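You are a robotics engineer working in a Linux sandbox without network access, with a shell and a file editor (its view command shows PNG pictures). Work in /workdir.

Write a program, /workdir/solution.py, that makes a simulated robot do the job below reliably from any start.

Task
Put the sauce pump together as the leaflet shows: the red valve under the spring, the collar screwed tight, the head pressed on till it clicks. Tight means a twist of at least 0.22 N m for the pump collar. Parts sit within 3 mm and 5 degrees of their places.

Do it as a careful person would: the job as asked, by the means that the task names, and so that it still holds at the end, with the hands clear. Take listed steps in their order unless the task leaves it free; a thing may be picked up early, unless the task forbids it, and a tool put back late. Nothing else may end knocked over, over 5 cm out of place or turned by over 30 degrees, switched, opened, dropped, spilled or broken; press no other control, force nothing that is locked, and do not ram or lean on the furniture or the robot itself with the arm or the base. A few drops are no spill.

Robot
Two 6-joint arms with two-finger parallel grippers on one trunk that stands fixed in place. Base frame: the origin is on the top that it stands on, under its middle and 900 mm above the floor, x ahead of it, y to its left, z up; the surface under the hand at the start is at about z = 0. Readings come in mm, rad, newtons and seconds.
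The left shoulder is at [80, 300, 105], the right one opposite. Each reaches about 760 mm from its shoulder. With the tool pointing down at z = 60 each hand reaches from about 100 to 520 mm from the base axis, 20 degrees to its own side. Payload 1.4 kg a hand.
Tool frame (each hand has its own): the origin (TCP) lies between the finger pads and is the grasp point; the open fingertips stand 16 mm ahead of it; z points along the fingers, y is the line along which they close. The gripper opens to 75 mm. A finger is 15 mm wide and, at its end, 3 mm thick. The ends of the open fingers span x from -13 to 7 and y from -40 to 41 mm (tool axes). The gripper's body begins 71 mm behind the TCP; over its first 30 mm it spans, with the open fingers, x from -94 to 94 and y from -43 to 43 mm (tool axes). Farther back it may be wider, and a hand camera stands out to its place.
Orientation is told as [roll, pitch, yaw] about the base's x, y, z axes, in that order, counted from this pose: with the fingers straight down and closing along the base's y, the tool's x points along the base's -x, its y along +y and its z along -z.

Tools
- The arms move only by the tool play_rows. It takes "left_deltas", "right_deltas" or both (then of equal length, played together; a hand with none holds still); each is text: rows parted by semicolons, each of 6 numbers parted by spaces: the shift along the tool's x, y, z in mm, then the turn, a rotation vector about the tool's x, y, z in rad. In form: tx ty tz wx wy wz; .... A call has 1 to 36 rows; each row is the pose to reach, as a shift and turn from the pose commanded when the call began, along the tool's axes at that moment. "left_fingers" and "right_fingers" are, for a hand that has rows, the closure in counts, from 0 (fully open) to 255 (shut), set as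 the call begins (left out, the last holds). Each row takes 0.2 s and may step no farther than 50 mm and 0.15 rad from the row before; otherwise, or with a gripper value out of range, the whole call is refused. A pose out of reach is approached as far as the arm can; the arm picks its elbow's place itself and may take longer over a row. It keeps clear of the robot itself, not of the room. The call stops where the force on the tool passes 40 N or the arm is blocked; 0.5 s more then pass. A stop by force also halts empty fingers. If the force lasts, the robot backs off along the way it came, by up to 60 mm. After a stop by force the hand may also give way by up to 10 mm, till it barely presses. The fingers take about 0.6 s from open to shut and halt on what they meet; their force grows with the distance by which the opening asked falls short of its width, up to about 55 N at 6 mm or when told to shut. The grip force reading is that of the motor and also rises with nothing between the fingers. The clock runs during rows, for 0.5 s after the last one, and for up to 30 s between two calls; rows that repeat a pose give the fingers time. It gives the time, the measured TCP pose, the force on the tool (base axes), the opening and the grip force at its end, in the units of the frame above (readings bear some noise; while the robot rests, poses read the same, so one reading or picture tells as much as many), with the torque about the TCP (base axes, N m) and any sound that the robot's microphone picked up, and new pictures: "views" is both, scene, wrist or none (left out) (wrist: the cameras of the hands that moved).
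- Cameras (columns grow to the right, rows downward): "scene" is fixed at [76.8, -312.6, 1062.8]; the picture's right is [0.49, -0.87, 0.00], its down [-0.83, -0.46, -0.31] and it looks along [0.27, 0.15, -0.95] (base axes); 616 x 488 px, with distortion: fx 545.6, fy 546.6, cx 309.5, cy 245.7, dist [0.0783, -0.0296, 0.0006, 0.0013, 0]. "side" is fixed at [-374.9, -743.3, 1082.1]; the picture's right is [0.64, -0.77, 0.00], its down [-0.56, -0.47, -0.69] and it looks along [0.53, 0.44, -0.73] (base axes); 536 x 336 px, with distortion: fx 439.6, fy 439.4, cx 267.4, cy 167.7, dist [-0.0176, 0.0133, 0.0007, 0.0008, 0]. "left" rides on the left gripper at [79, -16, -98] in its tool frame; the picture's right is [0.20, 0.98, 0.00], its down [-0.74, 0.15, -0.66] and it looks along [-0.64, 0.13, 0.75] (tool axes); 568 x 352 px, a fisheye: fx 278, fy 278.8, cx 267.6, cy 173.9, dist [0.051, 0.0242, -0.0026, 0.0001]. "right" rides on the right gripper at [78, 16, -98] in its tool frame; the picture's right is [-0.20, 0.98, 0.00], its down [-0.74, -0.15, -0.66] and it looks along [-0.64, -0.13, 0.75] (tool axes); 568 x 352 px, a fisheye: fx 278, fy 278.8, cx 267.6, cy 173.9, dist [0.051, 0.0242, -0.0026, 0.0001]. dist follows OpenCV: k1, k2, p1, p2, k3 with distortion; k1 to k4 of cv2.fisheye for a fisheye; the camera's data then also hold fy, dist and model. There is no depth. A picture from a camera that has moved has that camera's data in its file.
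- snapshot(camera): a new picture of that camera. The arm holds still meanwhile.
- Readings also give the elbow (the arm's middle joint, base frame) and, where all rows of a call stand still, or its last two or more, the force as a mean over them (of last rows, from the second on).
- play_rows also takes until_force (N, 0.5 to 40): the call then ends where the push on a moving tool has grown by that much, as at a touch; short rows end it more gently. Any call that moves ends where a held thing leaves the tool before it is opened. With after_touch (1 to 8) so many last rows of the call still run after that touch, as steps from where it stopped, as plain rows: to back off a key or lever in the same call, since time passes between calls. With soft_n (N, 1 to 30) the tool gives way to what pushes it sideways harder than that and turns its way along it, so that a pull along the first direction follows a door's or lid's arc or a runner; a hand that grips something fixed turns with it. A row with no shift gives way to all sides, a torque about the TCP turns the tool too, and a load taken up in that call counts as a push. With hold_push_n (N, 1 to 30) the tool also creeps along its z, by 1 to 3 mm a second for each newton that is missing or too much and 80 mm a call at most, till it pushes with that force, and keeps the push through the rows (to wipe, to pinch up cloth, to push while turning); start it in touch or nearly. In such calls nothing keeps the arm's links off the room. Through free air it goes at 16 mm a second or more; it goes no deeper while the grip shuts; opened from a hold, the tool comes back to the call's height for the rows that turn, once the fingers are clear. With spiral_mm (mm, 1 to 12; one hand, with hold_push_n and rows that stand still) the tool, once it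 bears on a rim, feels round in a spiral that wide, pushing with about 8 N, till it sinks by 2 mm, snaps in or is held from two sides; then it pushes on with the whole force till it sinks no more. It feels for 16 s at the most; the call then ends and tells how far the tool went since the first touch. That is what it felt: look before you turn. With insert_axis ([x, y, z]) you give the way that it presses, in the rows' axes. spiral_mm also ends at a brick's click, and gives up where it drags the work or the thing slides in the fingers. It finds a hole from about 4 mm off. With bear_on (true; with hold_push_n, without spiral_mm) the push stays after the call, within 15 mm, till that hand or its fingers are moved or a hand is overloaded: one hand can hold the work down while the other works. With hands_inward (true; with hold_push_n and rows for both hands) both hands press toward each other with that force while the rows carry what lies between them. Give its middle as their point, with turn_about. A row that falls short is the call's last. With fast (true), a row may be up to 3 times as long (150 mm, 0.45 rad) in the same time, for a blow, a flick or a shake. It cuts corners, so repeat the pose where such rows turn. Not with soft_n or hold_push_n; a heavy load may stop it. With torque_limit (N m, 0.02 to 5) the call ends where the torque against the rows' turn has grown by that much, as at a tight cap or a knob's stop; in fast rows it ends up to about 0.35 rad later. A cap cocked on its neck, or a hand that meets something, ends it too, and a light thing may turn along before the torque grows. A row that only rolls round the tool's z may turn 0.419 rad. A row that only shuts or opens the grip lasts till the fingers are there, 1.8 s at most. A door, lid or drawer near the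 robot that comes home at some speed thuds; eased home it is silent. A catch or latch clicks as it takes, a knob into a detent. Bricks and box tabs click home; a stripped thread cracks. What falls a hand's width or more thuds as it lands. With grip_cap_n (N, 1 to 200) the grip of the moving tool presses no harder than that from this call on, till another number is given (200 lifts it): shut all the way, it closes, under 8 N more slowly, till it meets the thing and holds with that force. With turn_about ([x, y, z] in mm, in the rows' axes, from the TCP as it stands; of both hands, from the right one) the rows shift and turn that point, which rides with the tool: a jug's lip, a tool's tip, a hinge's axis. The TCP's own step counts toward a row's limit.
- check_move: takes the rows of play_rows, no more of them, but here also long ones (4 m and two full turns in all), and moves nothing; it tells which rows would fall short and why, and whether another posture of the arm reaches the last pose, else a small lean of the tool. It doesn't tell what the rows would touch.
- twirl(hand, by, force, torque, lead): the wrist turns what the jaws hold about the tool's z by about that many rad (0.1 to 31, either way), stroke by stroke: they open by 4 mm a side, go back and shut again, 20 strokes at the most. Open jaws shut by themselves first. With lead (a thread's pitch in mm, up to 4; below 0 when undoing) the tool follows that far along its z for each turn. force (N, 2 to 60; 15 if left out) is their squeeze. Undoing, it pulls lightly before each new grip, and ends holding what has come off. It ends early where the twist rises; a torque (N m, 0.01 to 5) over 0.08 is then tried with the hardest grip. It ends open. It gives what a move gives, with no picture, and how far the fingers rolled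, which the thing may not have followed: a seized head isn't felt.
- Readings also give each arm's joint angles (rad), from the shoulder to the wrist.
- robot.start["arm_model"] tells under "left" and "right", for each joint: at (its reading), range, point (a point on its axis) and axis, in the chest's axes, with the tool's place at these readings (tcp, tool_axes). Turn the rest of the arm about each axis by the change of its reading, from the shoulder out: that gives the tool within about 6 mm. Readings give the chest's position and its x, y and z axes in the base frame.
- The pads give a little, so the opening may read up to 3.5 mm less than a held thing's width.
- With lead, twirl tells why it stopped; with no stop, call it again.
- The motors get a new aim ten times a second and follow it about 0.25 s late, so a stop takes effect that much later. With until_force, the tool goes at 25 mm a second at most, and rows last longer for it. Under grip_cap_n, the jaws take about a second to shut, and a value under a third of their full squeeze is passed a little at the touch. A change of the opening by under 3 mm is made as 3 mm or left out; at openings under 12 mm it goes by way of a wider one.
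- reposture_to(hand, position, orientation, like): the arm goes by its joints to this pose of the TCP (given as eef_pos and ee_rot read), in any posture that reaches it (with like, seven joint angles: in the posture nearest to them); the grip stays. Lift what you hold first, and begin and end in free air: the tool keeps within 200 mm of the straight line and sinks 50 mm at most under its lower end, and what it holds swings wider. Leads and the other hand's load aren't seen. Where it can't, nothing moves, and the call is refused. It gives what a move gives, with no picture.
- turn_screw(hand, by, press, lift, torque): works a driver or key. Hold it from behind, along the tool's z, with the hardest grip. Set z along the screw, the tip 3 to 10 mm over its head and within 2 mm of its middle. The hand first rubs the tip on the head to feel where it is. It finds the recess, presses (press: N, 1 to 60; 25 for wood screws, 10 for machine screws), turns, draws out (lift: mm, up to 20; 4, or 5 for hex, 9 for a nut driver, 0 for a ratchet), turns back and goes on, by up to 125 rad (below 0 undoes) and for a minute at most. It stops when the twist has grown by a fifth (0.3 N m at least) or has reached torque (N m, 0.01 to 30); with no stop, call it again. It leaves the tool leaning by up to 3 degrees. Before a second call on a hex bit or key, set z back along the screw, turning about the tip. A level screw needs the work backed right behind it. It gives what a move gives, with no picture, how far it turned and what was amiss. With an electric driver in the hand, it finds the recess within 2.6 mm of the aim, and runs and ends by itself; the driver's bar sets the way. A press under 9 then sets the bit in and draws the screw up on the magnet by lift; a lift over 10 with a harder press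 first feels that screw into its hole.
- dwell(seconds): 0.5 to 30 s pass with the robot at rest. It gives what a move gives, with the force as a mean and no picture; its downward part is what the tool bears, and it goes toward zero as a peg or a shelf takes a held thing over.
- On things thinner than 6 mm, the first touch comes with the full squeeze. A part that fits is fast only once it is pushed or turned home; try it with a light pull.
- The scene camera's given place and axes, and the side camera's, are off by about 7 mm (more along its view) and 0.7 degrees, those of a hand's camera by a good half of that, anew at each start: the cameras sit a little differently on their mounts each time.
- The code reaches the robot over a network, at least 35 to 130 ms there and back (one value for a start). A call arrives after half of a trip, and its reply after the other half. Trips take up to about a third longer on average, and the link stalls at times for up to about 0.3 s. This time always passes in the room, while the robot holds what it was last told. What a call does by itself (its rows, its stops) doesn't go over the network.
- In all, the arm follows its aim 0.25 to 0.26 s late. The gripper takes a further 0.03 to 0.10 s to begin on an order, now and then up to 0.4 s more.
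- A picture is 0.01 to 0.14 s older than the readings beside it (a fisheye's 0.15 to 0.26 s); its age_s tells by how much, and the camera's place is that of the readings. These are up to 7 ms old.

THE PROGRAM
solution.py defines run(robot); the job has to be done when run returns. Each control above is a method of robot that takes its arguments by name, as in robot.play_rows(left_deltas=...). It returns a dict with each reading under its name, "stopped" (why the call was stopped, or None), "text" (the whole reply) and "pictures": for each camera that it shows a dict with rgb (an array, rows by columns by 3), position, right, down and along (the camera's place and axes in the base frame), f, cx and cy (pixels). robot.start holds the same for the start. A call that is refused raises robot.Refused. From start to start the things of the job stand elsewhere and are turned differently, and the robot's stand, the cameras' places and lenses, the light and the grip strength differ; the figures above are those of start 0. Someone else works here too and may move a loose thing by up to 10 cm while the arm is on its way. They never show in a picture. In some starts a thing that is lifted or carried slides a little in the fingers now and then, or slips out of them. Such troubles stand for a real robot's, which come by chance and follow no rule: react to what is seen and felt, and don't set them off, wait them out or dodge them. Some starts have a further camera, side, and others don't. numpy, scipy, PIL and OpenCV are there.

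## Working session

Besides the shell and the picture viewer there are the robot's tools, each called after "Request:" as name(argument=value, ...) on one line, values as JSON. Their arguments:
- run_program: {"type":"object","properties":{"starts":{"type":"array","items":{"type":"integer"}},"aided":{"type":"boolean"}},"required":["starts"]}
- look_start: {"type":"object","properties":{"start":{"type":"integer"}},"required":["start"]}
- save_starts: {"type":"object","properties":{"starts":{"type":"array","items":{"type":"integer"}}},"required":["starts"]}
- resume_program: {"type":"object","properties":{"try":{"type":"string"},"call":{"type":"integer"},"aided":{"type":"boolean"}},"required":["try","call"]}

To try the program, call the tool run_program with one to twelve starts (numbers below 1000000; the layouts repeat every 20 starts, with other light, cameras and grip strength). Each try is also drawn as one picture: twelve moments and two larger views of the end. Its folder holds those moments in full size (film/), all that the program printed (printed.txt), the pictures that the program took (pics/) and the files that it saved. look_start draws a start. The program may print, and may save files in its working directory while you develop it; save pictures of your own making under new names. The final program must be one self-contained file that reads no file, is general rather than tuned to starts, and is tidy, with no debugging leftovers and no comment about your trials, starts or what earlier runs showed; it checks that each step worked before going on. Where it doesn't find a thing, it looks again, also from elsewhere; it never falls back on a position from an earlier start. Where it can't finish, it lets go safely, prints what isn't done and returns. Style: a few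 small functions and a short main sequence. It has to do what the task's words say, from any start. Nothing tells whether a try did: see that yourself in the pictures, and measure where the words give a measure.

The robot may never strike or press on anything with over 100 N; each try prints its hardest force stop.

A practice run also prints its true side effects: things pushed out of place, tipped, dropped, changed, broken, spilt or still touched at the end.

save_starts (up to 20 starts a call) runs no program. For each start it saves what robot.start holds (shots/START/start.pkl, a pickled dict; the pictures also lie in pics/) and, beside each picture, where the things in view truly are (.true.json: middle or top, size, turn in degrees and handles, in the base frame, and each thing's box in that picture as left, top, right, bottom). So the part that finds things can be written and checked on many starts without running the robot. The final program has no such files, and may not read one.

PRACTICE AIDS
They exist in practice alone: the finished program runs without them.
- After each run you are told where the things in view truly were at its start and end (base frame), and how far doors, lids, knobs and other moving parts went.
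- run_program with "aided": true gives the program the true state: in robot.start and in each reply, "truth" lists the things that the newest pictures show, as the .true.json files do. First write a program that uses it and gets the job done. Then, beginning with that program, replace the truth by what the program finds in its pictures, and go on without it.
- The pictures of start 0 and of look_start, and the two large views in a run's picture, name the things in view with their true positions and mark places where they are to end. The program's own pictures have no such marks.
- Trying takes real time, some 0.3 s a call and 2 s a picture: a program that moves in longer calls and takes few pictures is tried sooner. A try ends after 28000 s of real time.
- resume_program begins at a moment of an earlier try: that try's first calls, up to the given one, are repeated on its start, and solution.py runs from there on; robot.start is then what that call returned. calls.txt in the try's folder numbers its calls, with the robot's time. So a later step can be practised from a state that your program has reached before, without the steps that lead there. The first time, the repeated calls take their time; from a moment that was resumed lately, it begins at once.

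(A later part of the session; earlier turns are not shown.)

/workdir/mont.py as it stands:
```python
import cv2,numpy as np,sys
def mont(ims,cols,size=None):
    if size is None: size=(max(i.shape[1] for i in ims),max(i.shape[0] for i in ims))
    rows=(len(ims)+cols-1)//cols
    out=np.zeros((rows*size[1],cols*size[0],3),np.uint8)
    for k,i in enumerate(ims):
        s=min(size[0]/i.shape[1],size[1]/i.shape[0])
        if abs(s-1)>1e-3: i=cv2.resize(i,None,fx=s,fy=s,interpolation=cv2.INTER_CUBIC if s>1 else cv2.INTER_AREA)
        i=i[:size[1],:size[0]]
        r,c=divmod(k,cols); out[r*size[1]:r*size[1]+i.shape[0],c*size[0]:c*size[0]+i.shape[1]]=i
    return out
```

```bash
cd /workdir; cat src/b_shapes.py src/f_job.py
```

```text
# ---------------------------------------------------------------- shapes

class Solid:
    """The convex hull of some corners, with points spread along its edges."""

    def __init__(self, corners, colour=None):
        self.corners, self.colour = np.array(corners, float), colour
        self.centre = self.corners.mean(0)
        self.radius = norm(self.corners - self.centre, axis=1).max()
        hull = ConvexHull(self.corners)
        self.planes, normals, samples = np.unique(hull.equations.round(5), axis=0), hull.equations[:, :3], []
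        for face, k in zip(*np.nonzero(hull.neighbors > np.arange(len(normals))[:, None])):
            other = hull.neighbors[face, k]
            if normals[face] @ normals[other] < 0.9999:
                a, b = self.corners[np.delete(hull.simplices[face], k)]
                count = int(norm(b - a) / max(3, self.radius / 12)) + 1
                samples += [(a + (i + 0.5) / count * (b - a), (b - a) / count, normals[face], normals[other])
                            for i in range(count)]
        self.points, self.along, *self.faces = np.moveaxis(np.array(samples), 1, 0)

    @cached_property
    def skin(self):
        """Points spread over the surface."""
        spacing, triangles = np.clip(self.radius / 9, 4, 14), self.corners[ConvexHull(self.corners).simplices]
        shares = np.array([(a, b, 24 - a - b) for a in range(25) for b in range(25 - a)]) / 24
        points = np.vstack([self.corners, *(shares @ triangles)])
        return points[np.unique(np.round(points / spacing), axis=0, return_index=True)[1]]

    def moved(self, pose):
        return Solid(apply(pose, self.corners), self.colour)

    def distance(self, points, within):
        """Negative inside; from outside a lower bound, which is a close one within that distance."""
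        distance = norm(points - self.centre, axis=-1) - self.radius
        near = distance < within
        distance[near] = (points[near] @ self.planes[:, :3].T + self.planes[:, 3]).max(-1)
        return distance

    def hides(self, eye, points, depth=1.0):
        """Whether the line from the eye to each point, drawn out by depth, passes through the solid."""
        lines, middle = points - eye, self.centre - eye
        hidden = (lines @ middle) ** 2 > (lines ** 2).sum(-1) * (middle @ middle - self.radius ** 2)
        if hidden.any():
            slope = lines[hidden] @ self.planes[:, :3].T + 1e-12
            meet = -(eye @ self.planes[:, :3].T + self.planes[:, 3] + 0.05) / slope
            enter, leave = np.where(slope < 0, meet, 0).max(-1), np.where(slope > 0, meet, depth).min(-1)
            hidden[hidden] = np.maximum(enter, 0) < np.minimum(leave, depth)
        return hidden


def slab(width, depth, corner, low, high, colour=None):
    """An upright block with rounded corners."""
    angles = (np.arange(32) + 0.5) * np.pi / 16
    round_ = np.c_[np.cos(angles), np.sin(angles)]
    rim = np.sign(round_) * [width / 2 - corner, depth / 2 - corner] + 1.002 * corner * round_
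    return Solid([(*point, z) for point in rim for z in (low, high)], colour)


def disc(width, low, high, colour=None):
    return slab(width, width, width / 2, low, high, colour)


def lathe(colour, *profile):
    """A round solid from pairs of width and height."""
    return Solid(np.vstack([disc(width, z, z + 1).corners[::2] for width, z in profile]), colour)


def hole(width, height):
    return disc(width, height - 0.05, height + 0.05, "hole")


def box(x, y, z, colour=None):
    return Solid(list(itertools.product(x, y, z)), colour)


@dataclass(eq=False)
class Thing:
    name: str
    solids: list
    pose: np.ndarray = None
    berth: float = 1.0  # how wide a berth it is given, compared with other things

    def outline(self, eye):
        """Where each coloured solid ends as seen from the eye: its colour and, in the thing's frame, the points,
        the outward directions and the steps along the edge."""
        eye = place(inv(self.pose) @ shift(eye))
        for solid in (solid for solid in self.solids if solid.colour):
            facing = [((eye - solid.points) * normals).sum(1) > 0 for normals in solid.faces]
            rim = np.nonzero(facing[0] != facing[1])[0]
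            for other in (other for other in self.solids if other is not solid):
                rim = rim[~other.hides(eye, solid.points[rim], 9 if other.colour == solid.colour else 1)]
            yield solid.colour, solid.points[rim], sum(solid.faces)[rim], solid.along[rim]

    def hides(self, eye, points):
        eye, points = place(inv(self.pose) @ shift(eye)), apply(inv(self.pose), points)
        return np.any([solid.hides(eye, points) for solid in self.solids], axis=0)

    def distance(self, points, within=30.0):
        local = apply(inv(self.pose), points)
        return np.min([solid.distance(local, within) for solid in self.solids], axis=0)

    def at(self, pose):
        return replace(self, pose=pose)


def clearance(movers, obstacles, enough=12.0):
    """The narrowest gap, counted in berths, for each pose in the movers' stacks of poses."""
    gaps = np.full(len(movers[0].pose), enough)
    pieces = [(mover.pose, solid) for mover in movers for solid in mover.solids]
    centres = np.array([place(poses @ shift(solid.centre)) for poses, solid in pieces])
    for obstacle in obstacles:
        for (poses, solid), distance in zip(pieces, obstacle.distance(centres)):
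            near = np.flatnonzero((distance - solid.radius < gaps * obstacle.berth) & (gaps > -5))
            for some in (near[begin:begin + 30] for begin in range(0, len(near), 30)):
                gap = obstacle.distance(apply(poses[some], solid.skin), enough * obstacle.berth).min(-1) / obstacle.berth
                gaps[some] = np.minimum(gaps[some], gap)
    return gaps


FINGER = np.array([(5.94, 0, 14.53), (5.94, 2.6, 14.53), (-6.11, 0, 14.53), (-6.11, 2.6, 14.53), (-18.63, 0, 0.53),
                   (-18.63, 4, 0.53), (6.57, 6.93, -12.85), (7.23, 16.75, -38), (7.3, 0, -57), (7.3, 16.75, -57),
                   (-66, 0, -57), (-66, 9, -57)])
FINGERS = [Solid(FINGER), Solid(FINGER * [1, -1, 1])]
PALM = box((-76, 26), (-46, 46), (-82, -57))
BODY = [disc(62, -135, -80).moved(shift(-44 * X)),
        box((-20, 70), (-22, 22), (-112, -88)), box((58, 98), (-36, 36), (-122, -80)),
        box((-80, -8), (-42, 42), (-200, -130))]


def hand(tool, opening):
    fingers = [Thing("finger", [finger], tool @ shift(sign * opening / 2 * Y)) for finger, sign in zip(FINGERS, (1, -1))]
    return fingers + [Thing("palm", [PALM], tool), Thing("body", BODY, tool)]


def hands(view):
    """What of the grippers can get in a picture's way."""
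    pieces = [(name, piece) for name in SIDES for piece in hand(*view.hands[name])]
    return [piece for name, piece in pieces if (name, piece.name) != (view.camera, "body")]


def limbs(arm, joints, opening):
    """The arm from the elbow on, as things."""
    _, elbow, forearm, _, tool = arm.model.links(joints)
    return hand(tool, opening) + [Thing("forearm", FOREARM_SOLIDS, elbow), Thing("wrist", WRIST_SOLIDS, forearm)]


FOREARM_SOLIDS = [box((-95, -25), (-35, 35), (-30, 245))]
WRIST_SOLIDS = [box((-38, 38), (-42, 42), (-35, 100))]
UPPER_ARM_SOLIDS = [box((-42, 42), (-48, 48), (-40, 305))]

BOARD_TOP, BOARD_COLOUR = 12.0, np.array([100, 130, 161])
SOCKETS = [disc(width, 0, height).moved(shift([x, y, BOARD_TOP]))
           for x, y, width, height in ((75, -125, 30, 8), (75, 125, 38, 16), (75, -200, 10, 14))]
BOARD = [slab(260, 620, 14, 0, BOARD_TOP, "blue"), *SOCKETS]
PLUNGER_SOCKET = np.array([75, -125, BOARD_TOP])


def fixtures(board):
    """What stands fast: the top, the board with its sockets, the robot's feet, and room for what is behind the board."""
    leaflet = Solid([(x, y, z) for x, z in ((190, 0), (360, 270), (420, 270), (420, 0)) for y in (0, 490)])
    printer = [box((175, 260), (-150, -45), (0, 28)), box((224, 400), (-165, -25), (0, 102))]
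    sealer = [box((97, 400), (-545, -345), (0, 58)), box((240, 400), (-620, -245), (0, 230))]
    behind = [leaflet, *printer, *sealer, box((15, 130), (325, 550), (0, 105)), box((110, 400), (440, 800), (0, 330))]
    feet = [disc(width, 0, height).moved(shift([x, y, 0]))
            for x, y, width, height in ((0, 0, 110, 600), (60, 300, 110, 150), (60, -300, 110, 150))]
    return [Thing("top", [box((-300, 900), (-900, 900), (-50, -1.5))], np.eye(4), 0.3),
            Thing("board", BOARD[:1], shift(-Z) @ board.pose, 0.3), Thing("behind", behind, board.pose, 0.7),
            Thing("sockets", SOCKETS, board.pose), Thing("feet", feet, np.eye(4))]


@dataclass
class Gate:
    """Where a rim of a part has to pass a rim of one that is in place."""
    target: str
    own: float  # the two rims' heights in their parts' frames
    other: float
    depth: float  # how far the part has to go to be surely past it
    force: float = 7.0  # the push that this may take
    feel: tuple = (3.5, 5)  # how widely to feel about for the opening
    blocked: float = 0.0  # how far the part that went in before may still stick out there
    narrows: float = 0.0  # how much lower the way is narrowest


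@dataclass(eq=False)
class Part(Thing):
    """A part of the pump; its frame lies in the middle of its underside. Heights on the pump count from the
    crock's underside, and the crock's label and the head's spout point along x."""
    grips: tuple = ()  # where it can be held: height and width, best first
    turns: int = 24  # in how many positions about its axis it is the same
    gates: tuple = ()  # the narrow places that it has to pass
    mouth: float = 0.0  # its height when just clear of the pump
    free: float = 0.0  # the height from which it can be let go
    seat: float = 0.0  # its height when home
    spare: float = 2.0  # how much higher it may be left
    lean: float = 4.0  # by how many degrees it may be left leaning
    force: float = 8.0  # the hardest push that it is given
    reversible: bool = False
    peg: bool = False  # it goes into a hole that the fingers cannot follow it into

    @property
    def middle(self):
        return self.solids[0].centre * Z

    @property
    def length(self):
        return max(solid.corners[:, 2].max() for solid in self.solids)


NECK_TOP, BARREL_TOP = 120.0, 130.0
SUNK = ("valve", "spring")  # these are only set into the barrel; the plunger takes them home


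@cache
def joined(first, *others):
    """The solids of these parts as they sit on the pump, in the first one's frame."""
    return first.solids + [solid.moved(shift((part.seat - first.seat) * Z)) for part in others for solid in part.solids]


def pump_parts():
    """The parts in the leaflet's order."""
    spout = disc(7.3, 15, 60, "brown").moved(shift(16 * Z) @ turn(Y, 90 * DEG))
    nozzle = disc(7, 0, 10, "brown").moved(shift([59, 0, 16]) @ turn(Y, 150 * DEG))
    ring = dict(solids=[disc(24, 0, 12, "yellow"), hole(13, 0), hole(13, 12)], grips=((11, 24), (13, 24), (6, 24)),
                gates=(Gate("plunger", 0, 95, 20, narrows=10),), mouth=197, free=178, spare=3, lean=6, reversible=True)
    parts = [
        Part("crock", [slab(110, 110, 8, 1, 99, "cream"), slab(111.5, 111.5, 8, 0, 100, "pale"),
                       slab(100, 100, 6, 100, 100.1, "hole")], turns=1),
        Part("lid", [slab(114, 114, 10, 9, 11, "white"), slab(113, 113, 10, 6, 9), slab(98, 98, 8, 0, 6),
                     disc(35.5, 11, 26, "steel"), hole(28, 26.5)],
             grips=((23, 36), (25, 36)), turns=4, gates=(Gate("crock", 0, 100, 6),), mouth=100, free=94, seat=94, lean=2),
        Part("barrel", [lathe("white", (24, 0), (28, 2), (28, 86)), disc(35, 86, 96, "white"), hole(22.4, 96)],
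             grips=((95, 35), (68, 28), (50, 28), (32, 28), (14, 28)), gates=(Gate("lid", 0, 26, 14, 9, (2.5,)),),
             mouth=120, free=103, seat=34, force=24, peg=True),
        Part("valve", [lathe("red", (17, 0), (20.5, 1.7), (20.5, 14.3), (17, 16))], grips=((17, 21), (15, 21), (8, 21)),
             gates=(Gate("barrel", 0, 96, 7, 13, ()),), mouth=130, free=126, seat=40, spare=90, force=16, reversible=True, peg=True),
        Part("spring", [disc(20, 0, 46, "coil")], grips=((42, 20), (25, 20)),
             gates=(Gate("barrel", 0, 96, 10, 15, (), 8),), mouth=130, free=100, seat=56, spare=48, force=22, reversible=True, peg=True),
        Part("plunger", [disc(20.5, 0, 17.5, "black"), disc(22, 7, 11.7, "white"),
                         disc(12, 17.5, 85, "steel"), lathe("steel", (7.7, 85), (7.7, 93), (5, 95))],
             grips=((58, 12), (72, 12)), gates=(Gate("barrel", 0, 96, 10, 25, (), 13),), mouth=130, free=104, seat=102, lean=12, force=33, peg=True),
        Part("collar", [disc(46, 0, 26, "black"), hole(12.8, 26), hole(36, 0)], grips=((17, 46), (21, 46), (13, 46)),
             gates=(Gate("plunger", 22, 95, 20, narrows=10), Gate("barrel", 0, 96, 8)),
             mouth=197, free=121, seat=108),
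        Part("first ring", **ring, seat=134),
        Part("second ring", **ring, seat=146),
        Part("head", [lathe("brown", (33.5, 0), (33.5, 22), (29, 25)), spout, nozzle], grips=((14, 34), (18, 34)),
             turns=1, gates=(Gate("plunger", 0, 95, 5, feel=(2.5, 4)),), mouth=197, free=187, seat=187, force=28)]
    return {part.name: part for part in parts}
# ---------------------------------------------------------------- the work top

BERTHS = (1.3, 1.6, 2, 2.5, 3)  # ever wider berths to give the other arm, until the robot is content


def parked(arm):
    return solve_joints(arm.side, tool_pose([60, 560 * arm.side, 240], 90 * DEG * arm.side, 25 * DEG))


class Bench:
    """What is known of the work top and of the pump so far, and ways to learn more."""

    def __init__(self, robot):
        self.rig, self.parts = Rig(robot), pump_parts()
        self.arms, self.crock = list(self.rig.arms.values()), self.parts["crock"]
        self.board, self.views, self.fixtures, self.fitted = None, [], [], []

    def covers(self, *without):
        return [part for part in self.parts.values() if part.pose is not None and part not in without]

    def things(self, *without, pump=0.5):
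        """All that the arms keep clear of, the pump by this berth; while a part is missing, it may stand anywhere."""
        missing = [part.length for part in self.parts.values() if part.pose is None]
        unknown = [Thing("unknown", [box((-230, 200), (-400, 400), (0, max(missing) + 18))], self.board.pose, 0.6)] if missing else []
        known = [replace(part, berth=pump) if part in self.fitted else part for part in self.covers(*without)]
        return self.fixtures + unknown + known

    def obstacles(self, arm, berth, then=()):
        """These and the other arm, where it is and where it goes then."""
        other = self.rig.other(arm)
        pieces = [Thing("upper arm", UPPER_ARM_SOLIDS, other.model.links(other.joints())[0])]
        pieces += [piece for joints in (other.joints(), *then) for piece in limbs(other, joints, other.opening())]
        return self.things(arm.load, pump=1.0) + [replace(piece, berth=berth) for piece in pieces]

    def travel(self, arm, joints):
        for berth in BERTHS:
            way = route(arm, joints, self.obstacles(arm, berth))
            if self.rig.allows(arm, way):
                break
        arm.swing(*way, opening=None if arm.load else 75)

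    def park(self, *arms):
        for arm in arms:
            if abs(arm.joints() - parked(arm)).max() > 0.1:
                self.travel(arm, parked(arm))

    def look(self, camera):
        self.views.append(self.rig.look(camera))
        return self.views[-1]

    def take_post(self, arm, target, down, near, side=None, then=()):
        """Sets the arm's camera on the target, as nearly as may be that many degrees above it, that near, and on that
        side; it leaves the other arm room to go through the joints in then."""
        options = [lookouts(arm, target, near + np.array([0, 30, 60, 100, 150]), aside) for aside in (0, -150, 150)]
        joints, eyes = map(np.concatenate, zip(*options))
        lines = unit(eyes - target)
        costs = abs(np.arcsin(lines[:, 2]) / DEG - down) / 15 + norm(eyes - target, axis=1) / 70 + abs(joints[:, 5]) / 4
        costs[len(options[0][0]):] += 1
        if side is not None:
            costs += 4 * norm(unit(lines[:, :2]) - unit(side[:2]), axis=1)
        for cover in self.obstacles(arm, 1):
            costs += 5 * cover.hides(target, eyes) * (cover.distance(target[None]) > 6)
        joints = joints[np.argsort(costs)]
        for berth in BERTHS:
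            obstacles = self.obstacles(arm, berth, then)
            while len(joints) and not (clear := clearance(limbs(arm, joints[:60], 75), obstacles, 26.0) > 25).any():
                joints = joints[60:]
            if len(joints):
                post, joints = joints[clear.argmax()], joints[clear.argmax() + 1:]
                with suppress(NoWay):
                    way = route(arm, post, self.obstacles(arm, berth))
                    if self.rig.allows(arm, way, then):
                        arm.swing(*way, opening=75)
                        return True
        return False

    def look_round(self, target, down=45, near=190):
        """Takes two near pictures of a place, from the left and from the right."""
        for side in (1, -1):
            arm = self.arms[int(target[1] + 170 * side < 0)]
            self.park(self.rig.other(arm))
            if self.take_post(arm, target, down, near, side * Y - 0.8 * X):
                self.look(arm.name)

    def calibrate(self):
        for arm in self.arms:
            heading = -arm.side * arm.joints()[0]
            raised = tool_pose(place(shift([60, 300 * arm.side, 240]) @ turn(Z, heading) @ shift(280 * X)), heading, 25 * DEG)
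            arm.swing(solve_joints(arm.side, raised), parked(arm), opening=75)
        self.board = find_board(self.look("scene"))
        for arm in self.arms:
            looks = np.array(LOOKS) * [1, arm.side, 1, arm.side * DEG, DEG, arm.side * DEG]
            stops = solve_joints(arm.side, tool_pose(looks[:, :3], *looks[:, 3:].T))
            for joints in stops:
                arm.swing(joints)
                self.look(arm.name)
            arm.swing(stops[0], parked(arm))
        calibrate(self.rig, self.views, self.board)
        balance_colours(self.rig, self.views, self.board)
        self.fixtures = fixtures(self.board)

    def scan(self, down=55):
        """Takes pictures of the whole board from above."""
        self.park(*self.arms)
        self.look("scene")
        spots = place(self.board.pose @ shift(np.outer([270, 90, -90, -270], Y)))
        for arm in self.arms:
            for spot in spots[::arm.side]:
                if arm.side * spot[1] > -200 and self.take_post(arm, spot, down, 290):
                    self.look(arm.name)
            self.park(arm)

    def locate(self, part, hints=()):
        """Finds a part in the pictures so far; while they leave doubt, looks nearer and from elsewhere."""
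        part.pose = None
        for attempt, sure in enumerate((0.38, 0.32, 0.3, 0.27, 0.24)):
            found = find(self.views, part, self.board, self.covers())
            if len(hints):
                pose, score = find_near(self.views, part, hints, self.covers() + [self.board])
                found = best_first([(pose, 1.3 * score)] + [other for other in found if norm(place(other[0] - pose)) > 25])
            if found and found[0][1] > sure + 0.5 * max([score - 0.25 for _, score in found[1:]] + [0]):
                part.pose = found[0][0]
                return
            if attempt == 2 or not found:
                self.scan(35 + 8 * attempt)
            for pose, _ in found[:1 + (attempt > 0)]:
                self.look_round(place(pose @ shift(part.middle)), 55 - 6 * attempt)
        raise Trouble(f"the {part.name} is nowhere to be seen")

    def find_label(self):
        """Turns the crock's frame so that its x points to the label."""
        for _ in range(4):
            shares = label_shares(self.views, self.crock, self.covers(self.crock))
            guesses = np.where(np.isnan(shares), 0.33, shares)
            if np.sort(guesses)[-1] > np.sort(guesses)[-2] + 0.15:
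                self.move_pump(self.crock.pose @ turn(Z, guesses.argmax() * 90 * DEG) @ inv(self.crock.pose))
                self.rig.up = self.crock.pose[:3, 2]
                return
            for side in np.argsort(-guesses)[:2]:
                face = self.crock.pose @ turn(Z, side * 90 * DEG) @ shift([65, 0, 45])
                arm = self.arms[int(face[1, 3] + 400 * face[1, 0] < 0)]
                self.park(self.rig.other(arm))
                if self.take_post(arm, place(face), 35, 220, face[:3, 0]):
                    self.look(arm.name)
        raise Trouble("the crock's label is not to be seen")

    def survey(self):
        self.calibrate()
        self.scan()
        self.parts["plunger"].pose = self.board.pose @ shift(PLUNGER_SOCKET)
        for name in ("crock", "lid", "barrel", "collar", "head", "first ring", "second ring", "valve", "spring"):
            self.locate(self.parts[name])
        self.find_label()

    def find_again(self, part):
        """Looks how a part has come to lie that was just set down."""
        self.views.clear()
        self.look_round(place(part.pose @ shift(part.middle)), 55)
        self.locate(part, [part.pose])

    def survey_again(self, handled):
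        """Takes new pictures, and looks for the part that was handled last and for all that is no longer where it was."""
        hidden, hints = handled.name in SUNK and handled.pose is not None and self.on_pump(handled), []
        if not hidden:
            hints, handled.pose = [handled.pose] * (handled.pose is not None), None
        self.views.clear()
        self.scan()
        if self.fitted:
            self.find_pump()
        for part in self.covers(*self.fitted, handled, *[self.crock] * bool(self.fitted)):
            pose, score = refit(self.views, part, part.pose, self.board, self.covers(part))
            part.pose = None if score < 0.15 else pose if score > 0.3 else part.pose
        if self.crock.pose is None:
            self.locate(self.crock)
            self.find_label()
        heights = np.arange(handled.mouth, handled.mouth - handled.length / 2 if handled.name in SUNK else handled.seat - 7, -8)
        for part in self.parts.values():
            if part.pose is None:
                self.locate(part, hints + list(self.crock.pose @ shift(heights[:, None] * Z)) if part is handled else [])

    def find_pump(self):
        """Finds the crock with all that is on it, in case that it was moved."""
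        pump = replace(self.crock, solids=joined(self.crock, *(part for part in self.fitted if part.name not in SUNK)))
        before, others = self.crock.pose, self.covers(self.crock, *self.fitted)
        self.look_round(place(before @ shift(80 * Z)))
        pose, score = refit(self.views, pump, before, self.board, others)
        if score < 0.3:
            pose, score = best_first(find(self.views, pump, self.board, others) + [(pose, score)])[0]
        if score < 0.2:
            raise Trouble("the pump is not to be found")
        self.move_pump(pose @ turn(Z, -np.round(yaw(inv(before) @ pose) / (90 * DEG)) * 90 * DEG) @ inv(before))
        if norm(place(pose - before)) > 15:
            self.find_label()

    def on_pump(self, part):
        local = inv(self.crock.pose) @ part.pose
        return norm(local[:2, 3]) < 7 and abs(local[2, 2]) > 0.95 and part.seat - 15 < self.height(part) < part.mouth - 2.5

    def height(self, part):
        """Of the part's lower end, counted from the crock's underside."""
        return min((inv(self.crock.pose) @ pose)[2, 3] for pose in same_poses(part, part.pose))

    def move_pump(self, move):
        for part in {self.crock, *self.fitted}:
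            part.pose = move @ part.pose
```

```bash
cd /workdir; cat exp.py dev.py ed.py
```

```text
# dev harness: logging, truth, dumps
import dev,traceback,copy,resource
from dev import *
NAMES={'crock':'sauce crock','lid':'crock lid','barrel':'pump barrel','valve':'foot valve','spring':'return spring','plunger':'pump plunger','collar':'pump collar','head':'pump head'}
S=type('S',(),dict(spy=None,f=None,depth=0,n=0))
def log(*a):
    if S.f is None: S.f=open('log.txt','a')
    print('%4d'%(S.spy.n if S.spy else 0)+' '*S.depth,*['%.2f'%x if isinstance(x,(float,np.floating)) else np.array2string(x,precision=1) if isinstance(x,np.ndarray) else x for x in a],file=S.f,flush=True)
class Spy:
    def __init__(s,robot): s.r=robot;s.start=robot.start;s.Refused=robot.Refused;s.truth={};s.n=0;s.t=0;s.note(robot.start);S.spy=s
    def note(s,r):
        if 'left_eef_pos' not in r and not r.get('pictures'): s.last=dict(r,truth=s.last.get('truth'));return
        rings=[t for t in r.get('truth') or [] if t['name']=='portion ring']
        if len(rings)==2: s.truth['rings']=rings
        for t in r.get('truth') or []: s.truth[t['name']]=t
        s.last=r;s.t=r.get('time_s',s.t)
    def __getattr__(s,n):
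        if n.startswith('__'): raise AttributeError(n)
        def f(**k):
            if s.t>getattr(S,'until',1e9): S.until=1e9;raise KeyboardInterrupt('out of time')
            r=getattr(s.r,n)(**k);s.n+=1;s.note(r);pickle.dump((s.n,n,k,{a:b for a,b in r.items() if a not in('pictures','truth')}),open('calls.pkl','ab'))
            if any(w in r['text'] for w in('heard','sound','click','thud','crack')): log('HEARD',[l[:80] for l in r['text'].split('\n') if any(w in l for w in('heard','sound','click','thud','crack'))],{k:v for k,v in r.items() if 'sound' in k or 'heard' in k})
            if r.get('stopped'): log('STOP',r['stopped'][:150])
            return r
        return f
def true_pose(part,t):
    h=max(S.corners[:,2].max() for S in part.solids);y=t['yaw']*DEG
    M=shift(t['centre'])@turn(Z,y-90*DEG*(part.name in('crock','head')))@shift(-h/2*Z)
    return M@shift(-24*X) if part.name=='head' else M
def centre(p,pose=None):
    h=max(S.corners[:,2].max() for S in p.solids);return place((p.pose if pose is None else pose)@shift(h/2*Z+24*X*(p.name=='head')))
def tr(p,pose=None):
    T=S.spy.truth
    if 'ring' in p.name.split():
        L=[t for t in S.spy.last.get('truth') or [] if t['name']=='portion ring']+T.get('rings',[])
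        return min(L[:2],key=lambda t:norm(centre(p,pose)-t['centre'])) if L else None
    return T.get(NAMES[p.name])
def vs(p,pose=None):
    pose=p.pose if pose is None else pose
    if pose is None: return 'none'
    t=tr(p,pose);c=centre(p,pose)
    return '%s t%.0f y%.0f'%(c.round(),tilt(pose)/DEG,wrap(yaw(pose)+np.pi/2)/DEG)+(' err %s T t%.0f y%.0f'%((c-t['centre']).round(1),t['tilt'],t['yaw']) if t else '')
def rel(p):
    t=tr(p);c=S.spy.truth.get('sauce crock')
    if not t or not c: return ''
    h=max(S.corners[:,2].max() for S in p.solids);d=np.subtract(t['centre'],c['centre'])+[0,0,50-h/2]
    if p.name=='head': d=d-turn(Z,(t['yaw']-90)*DEG)[:3,0]*24
    return 'TRUE %s t%.0f dy%.0f'%(d.round(),t['tilt'],wrap(t['yaw']-c['yaw'],90 if p.name=='lid' else 360))
def slim(v): return dict(v.__dict__,hands=dict(v.hands))
def vdump(views,name='views.pkl'): pickle.dump([slim(v) for v in views],open(name,'wb'))
def mkview(d):
    v=View(d['camera'],d['picture'],d['pose'],d['joints'],d['hands'],d.get('balance',np.ones(3)));v.__dict__.update(d);return v
def vload(name): return [mkview(d) for d in pickle.load(open(name,'rb'))]
def dump(b,name,views=True,**k):
    st=dict(models={n:(a.drawn_mount,a.model.error,a.slack,a.extra,a.load and a.load.name,a.hold) for n,a in b.rig.arms.items()},scene=b.rig.scene_error,balance=b.rig.balance,board=b.board.pose,poses={n:p.pose for n,p in b.parts.items()},fitted=[p.name for p in b.fitted],truth=S.spy.truth,n=S.spy.n,views=[slim(v) for v in b.views[-30:]] if views else [],**k)
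    pickle.dump(st,open(name,'wb'))
def restore(b,name):
    st=pickle.load(open(name,'rb'))
    for n,a in b.rig.arms.items():
        a.drawn_mount,e,a.slack,a.extra,l,a.hold=st['models'][n];a.aim=a.joints();a.model=ArmModel(a.side,a.drawn_mount,e);a.load=l and b.parts[l]
    b.rig.scene_error=st['scene'];b.rig.balance=st['balance'];b.board=Thing('board',BOARD,st['board']);b.fixtures=fixtures(b.board)
    for n,p in st['poses'].items(): b.parts[n].pose=p
    b.fitted=[b.parts[n] for n in st['fitted']];b.views=[mkview(d) for d in st['views']];return st
def resume(robot,path):
    spy=Spy(robot);spy.start=dict(robot.start,pictures=pickle.load(open('/workdir/shots/0/start.pkl','rb'))['pictures'])
    b=Bench(spy);st=restore(b,'/workdir/runs/'+path);spy.n=st['n'];spy.truth=dict(st['truth'],**spy.truth);return b
def oops():
    t=traceback.format_exc().strip().split('\n');m=('OOPS',[l.strip().split('/')[-1].replace('.py", line','').replace(', in','') for l in t if l.strip().startswith('File') and 'exp.py' not in l][-5:],t[-1]);print(*m);log(*m)
def overlay(v,things,centre,half,size=330,covers=()):
    c=np.array(centre,float);d=c-place(v.pose);r=unit(np.cross(d,Z));u=unit(np.cross(r,d))
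    a,b=np.meshgrid(np.linspace(-half,half,size),np.linspace(half,-half,size))
    im=cv2.remap(v.picture['rgb'][:,:,::-1],v.project(c+a[...,None]*r+b[...,None]*u).astype(np.float32),None,cv2.INTER_CUBIC)
    for t,col in zip(things,((0,255,0),(0,0,255),(255,0,255),(0,255,255))):
        for _,loc,_,_ in t.outline(place(v.pose)):
            P=apply(t.pose,loc);P=P[shown(v,P,list(covers)+[o for o in things if o is not t])]-place(v.pose);P=P*((d@d)/(P@d))[:,None]-d
            for x,y in zip(P@r,P@u): cv2.circle(im,(int(round((x/half+1)*(size-1)/2)),int(round((1-y/half)*(size-1)/2))),1,col,-1)
    return im
def hook(owner,name,after=None,before=None):
    fn=getattr(owner,name,None)
    if fn is None: return
    def g(*a,**k):
        if before: before(*a,**k)
        S.depth+=1
        try: r=fn(*a,**k)
        finally: S.depth-=1
        if after:
            try: after(r,*a,**k)
            except Exception: log('hook failed',name,traceback.format_exc()[-300:])
        return r
    setattr(owner,name,g)
def limit(n):
    S.count=getattr(S,'count',0)+(n=='free_hands')
    if S.count>getattr(S,'most',4): raise KeyboardInterrupt('too many troubles')
def trace():
    G=[];F=[]
    hook(dev,'glimpse',lambda r,v,t,p,c,*a,**k:G.append((v,t,r,p,c)))
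    hook(dev,'fit',lambda r,V,t,*a,**k:F.__setitem__(slice(None),[r[1]]))
    def show(b,part,target,c,half):
        m,_,cov=landmark(b,target);V=b.views[-2:];p0=V[1].pose;V[1].move_to(S.cam)
        cv2.imwrite('s%04d_%s.jpg'%(S.spy.n,part.name.replace(' ','')),mont([overlay(v,[part,m],c,half,300,[x for x in cov if x is not part]) for v in V],2));V[1].move_to(p0)
    def scs(): return ' '.join('%.2f/%.2f'%(r[0][1],r[1][1]) for r in S.R)
    def sight_(r,b,arm,gate,**k):
        part=arm.load;t=b.parts[gate.target];h=gate.other;c=place(t.pose@shift(h*Z));show(b,part,t,c+5*Z,80 if part.name=='lid' else 46);p=shift(gate.own*Z)
        log('sight',t.name,scs(),'at',offset(b,part,gate),'t%.1f'%(tilt(inv(b.crock.pose)@part.pose)/DEG),'y%.1f'%(yaw(inv(b.crock.pose)@part.pose)/DEG) if part.turns<24 else '','dp',place(part.pose@p)-place(S.pre['poses'][part.name]@p),'dt',c-place(S.pre['poses'][t.name]@shift(h*Z)),rel(part),'tt%.1f'%(tilt(t.pose)/DEG)+rel(t)[4:] if t.name=='plunger' else 'L'+rel(b.parts['lid'])[4:] if k else '')
    def inspect_(r,b,arm,part):
        t=b.parts[part.gates[-1].target];show(b,part,t,place(b.crock.pose@shift((part.seat+part.length+110)/2*Z)),75);L=inv(b.crock.pose)@part.pose
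        log('INSPECT',scs(),place(L),'t%.1f y%.1f'%(tilt(L)/DEG,yaw(L)/DEG),rel(part),'L'+rel(b.parts['lid'])[4:],'crock',vs(b.crock)[-42:])
    def presight(b,arm,gate,**k): S.pre=dict(poses={n:p.pose for n,p in b.parts.items()},hold=arm.hold,fitted=[p.name for p in b.fitted],part=(arm.load or gate).name,gate=arm.load and arm.load.gates.index(gate),k=k);S.b=b;S.R=[]
    hook(dev,'sight',sight_,presight);hook(dev,'inspect',inspect_,presight)
    hook(dev,'fit_pair',lambda r,*a,**k:S.R.append(r))
    hook(dev,'both_views',lambda r,*a:pickle.dump(dict(S.pre,views=[slim(v) for v in r]),open('s%04d.pkl'%S.spy.n,'wb')))
    hook(View,'move_to',before=lambda v,p:setattr(S,'cam',v.pose))
    def watch_(r,b,arm,h,*a):
        t=place(b.crock.pose@shift(h*Z));o=b.rig.other(arm);e=place(o.pose()@o.model.mount)-t
        log('watch d%.0f down %.0f off-y %.0f'%(norm(e),np.arcsin(unit(e)[2])/DEG,np.arccos(abs(unit(e[:2])@unit(arm.pose()[:2,1])))/DEG))
    hook(dev,'watch',watch_)
    hook(Rig,'allows',lambda r,rig,arm,*a:r or log('NOT ALLOWED',arm.name,S.spy.last.get('text','')[:170]))
    hook(Bench,'find_pump',lambda r,b:log('pump',vs(b.crock)))
    def appr(r,b,arm,tool,t,c,p):
        v,t,(m,sc),p,c=G[-1];cv2.imwrite('s%04d_app.jpg'%S.spy.n,overlay(v,[t.at(m)],place(t.pose@shift(p)),60,300,c));log('approach',arm.name,t.name,sc,place(r))
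    hook(dev,'approach',appr)
    for n in('bring','press','push_again','free_hands','set_down'): hook(dev,n,before=lambda b,*a,n=n:(log(n.upper()),limit(n),n in('press','push_again') and dump(b,'b%04d_%s.pkl'%(S.spy.n,n),False)))
    hook(Bench,'survey_again',before=lambda b,p:(log('SURVEY'),setattr(S,'pre2',{n:q.pose for n,q in b.parts.items()})))
    hook(Bench,'locate',before=lambda b,p,hints=():S.spy.n>150 and dump(b,'l%04d_%s.pkl'%(S.spy.n,p.name.replace(' ','')),hints=hints,pre=getattr(S,'pre2',0)))
    hook(dev,'refit',lambda r,V,p,*a:S.depth<3 and S.spy.n>150 and log('refit',p.name,r[1]))
    hook(dev,'screw_tight',before=lambda b,p:dump(b,'b%04d_screw.pkl'%S.spy.n,False))
    def twist(r,rig,c,**k):
        if getattr(S,'tw',0):
            a=rig.arms['left' if 'left_deltas' in k else 'right'];log('twist',a.reading('torque').round(2).tolist(),'yaw %.0f z %.1f'%(yaw(a.pose())/DEG,a.at(PINCH)[2]),a.reading('ft_force'))
    hook(Rig,'call',twist);hook(dev,'turn_stroke',lambda *a:setattr(S,'tw',0),lambda *a:setattr(S,'tw',1))
    hook(Arm,'arrive',lambda r,a,p,t,o=0:log('arrive %.0f'%o,a.at(p)-t+o*a.rig.up,'F %.0f'%a.push()))
    hook(dev,'enter',lambda r,*a:log('ENTER',r))
    hook(Arm,'wiggle',lambda r,a,p,rad:log('wiggle',rad,a.at(p)-S.p,a.reading('ft_force')),lambda a,p,*k:setattr(S,'p',a.at(p)))
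    hook(dev,'plan_carry',lambda r,b,p:log('plan',p.name,r[1],r[0].arm.name,'score',r[0].score,'lean %.0f h %.0f end t%.0f'%(np.arccos(-r[0].tool[2,2])/DEG,place(r[0].tool@shift(PINCH))[2],tilt(r[0].end)/DEG),vs(p)))
    hook(dev,'close_on',lambda r,arm,t,w:log('closed',arm.opening(),w))
    hook(dev,'mount',before=lambda b,p,*a:(dump(b,'b%04d_%s.pkl'%(S.spy.n,p.name.replace(' ',''))),log('MOUNT',p.name,'cpu %.0f t %.0f mem %d'%(time.process_time(),S.spy.t,resource.getrusage(0).ru_maxrss/1000))))
    hook(dev,'insert',before=lambda b,a,e:dump(b,'b%04d_insert.pkl'%S.spy.n,False,spin=e))
    hook(Arm,'lower',lambda r,arm,goal,point,force,*a:log('lower f%.0f left %.1f maxF %.0f'%(force,r,S.F),arm.reading('ft_force'),'off',(place(arm.pose()@shift(point))-place(goal@shift(point)))[:2]),lambda *a:setattr(S,'F',0))
    hook(Arm,'push',lambda r,a:setattr(S,'F',max(getattr(S,'F',0),r)))
    hook(Bench,'locate',lambda r,b,p,*a:log('located',p.name,vs(p)))
    hook(dev,'find',lambda r,V,p,*a:log('find',p.name,[(place(q)[:2].round().tolist(),round(float(s),2)) for q,s in r[:3]]))
    hook(Bench,'find_label',lambda r,b:log('label',vs(b.crock)))
    hook(dev,'label_shares',lambda r,*a:log('shares',(r*10).round()))
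    hook(dev,'screw_tight',lambda r,b,p:log('screwed',r.reading('torque')))
    init=Trouble.__init__;Trouble.__init__=lambda s,m:(init(s,m),log('TROUBLE',m))[0]
def verdict(b):
    for c in('scene','left','right'): b.rig.look(c)
    if S.spy.truth: log('END',*['%s %s;'%(n,rel(p)[5:]) for n,p in b.parts.items() if p.pose is not None and n!='crock'])

def calls(run):
    f=open('/workdir/runs/%s/calls.pkl'%run,'rb');L=[]
    while True:
        try: L.append(pickle.load(f))
        except EOFError: return L
# development helpers: loads src modules into one namespace
os_=__import__("os");os_.environ.update(OMP_NUM_THREADS="1",OPENBLAS_NUM_THREADS="1")
import glob,pickle,os,sys,time
import numpy as np
np.set_printoptions(precision=2,suppress=True,linewidth=170)
for _f in sorted(glob.glob('/workdir/src/*.py')):
    exec(compile(open(_f).read(),_f,'exec'),globals())
cv2.setNumThreads(0)
from mont import mont
import __main__
class Fake:
    class Refused(Exception): pass
    def __init__(s,start): s.start=start
    def snapshot(s,camera): return s.next
def replay(L,pick=lambda r:True):
    f=Fake(L[0]);rig=Rig(f);V=[]
    for r in L[1:]:
        if 'left_eef_pos' in r:
            rig.reply=r
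            for a in rig.arms.values(): a.update()
        for k in r.get('pictures',{}):
            if k!='side' and pick(r): f.next=r;v=rig.look(k);v.tag=r.get('tag');v.truth=r.get('truth');V.append(v)
    return rig,V
def rectify(v,centre,half=(30,30),k=7,up=Z):
    centre=np.array(centre,float);d=centre-place(v.pose);r=unit(np.cross(d,up))
    a,b=np.meshgrid(np.arange(-half[0]*k,half[0]*k)/k,-np.arange(-half[1]*k,half[1]*k)/k)
    px=v.project(centre+a[...,None]*r+b[...,None]*up).astype(np.float32)
    im=cv2.remap(v.picture['rgb'][:,:,::-1],px,None,cv2.INTER_CUBIC)
    for i in range(-half[0]//5*5,half[0]+1,5):
        for j in range(-half[1]//5*5,half[1]+1,5):
            cv2.circle(im,((i+half[0])*k,(half[1]-j)*k),2 if i==0 or j==0 else 1,(0,255,0),-1)
    cv2.putText(im,'el%.0f d%.0f z%.0f'%(np.degrees(np.arcsin(-unit(d)[2])),norm(d),centre[2]),(2,12),0,.45,(255,255,255));return im
def edit(p,*pairs):
    s=open(p).read()
    for a,b in pairs:
        assert a in s,(p,a);s=s.replace(a,b)
    open(p,'w').write(s)
def cut(p,a,b,new):
    s=open(p).read();i=s.index(a);j=s.index(b,i) if b else len(s);open(p,'w').write(s[:i]+new+s[j:])
```

```bash
cd /workdir; python -c "import exp; print('ok')"; mkdir -p old/src045; cp src/*.py old/src045/; grep -h "MOUNT" runs/042_start139/log.txt | tail -12; free -m
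```

```text
ok
  58 MOUNT lid cpu 48 t 152
  93 MOUNT barrel cpu 95 t 241
 180 MOUNT valve cpu 127 t 464
 220 MOUNT spring cpu 129 t 540
 388 MOUNT plunger cpu 137 t 796
 439 MOUNT collar cpu 140 t 868
 610 MOUNT first ring cpu 147 t 1237
 664 MOUNT second ring cpu 150 t 1338
 739 MOUNT head cpu 157 t 1514
               total        used        free      shared  buff/cache   available
Mem:            3987         414        3533          13         293        3572
Swap:              0           0           0
```

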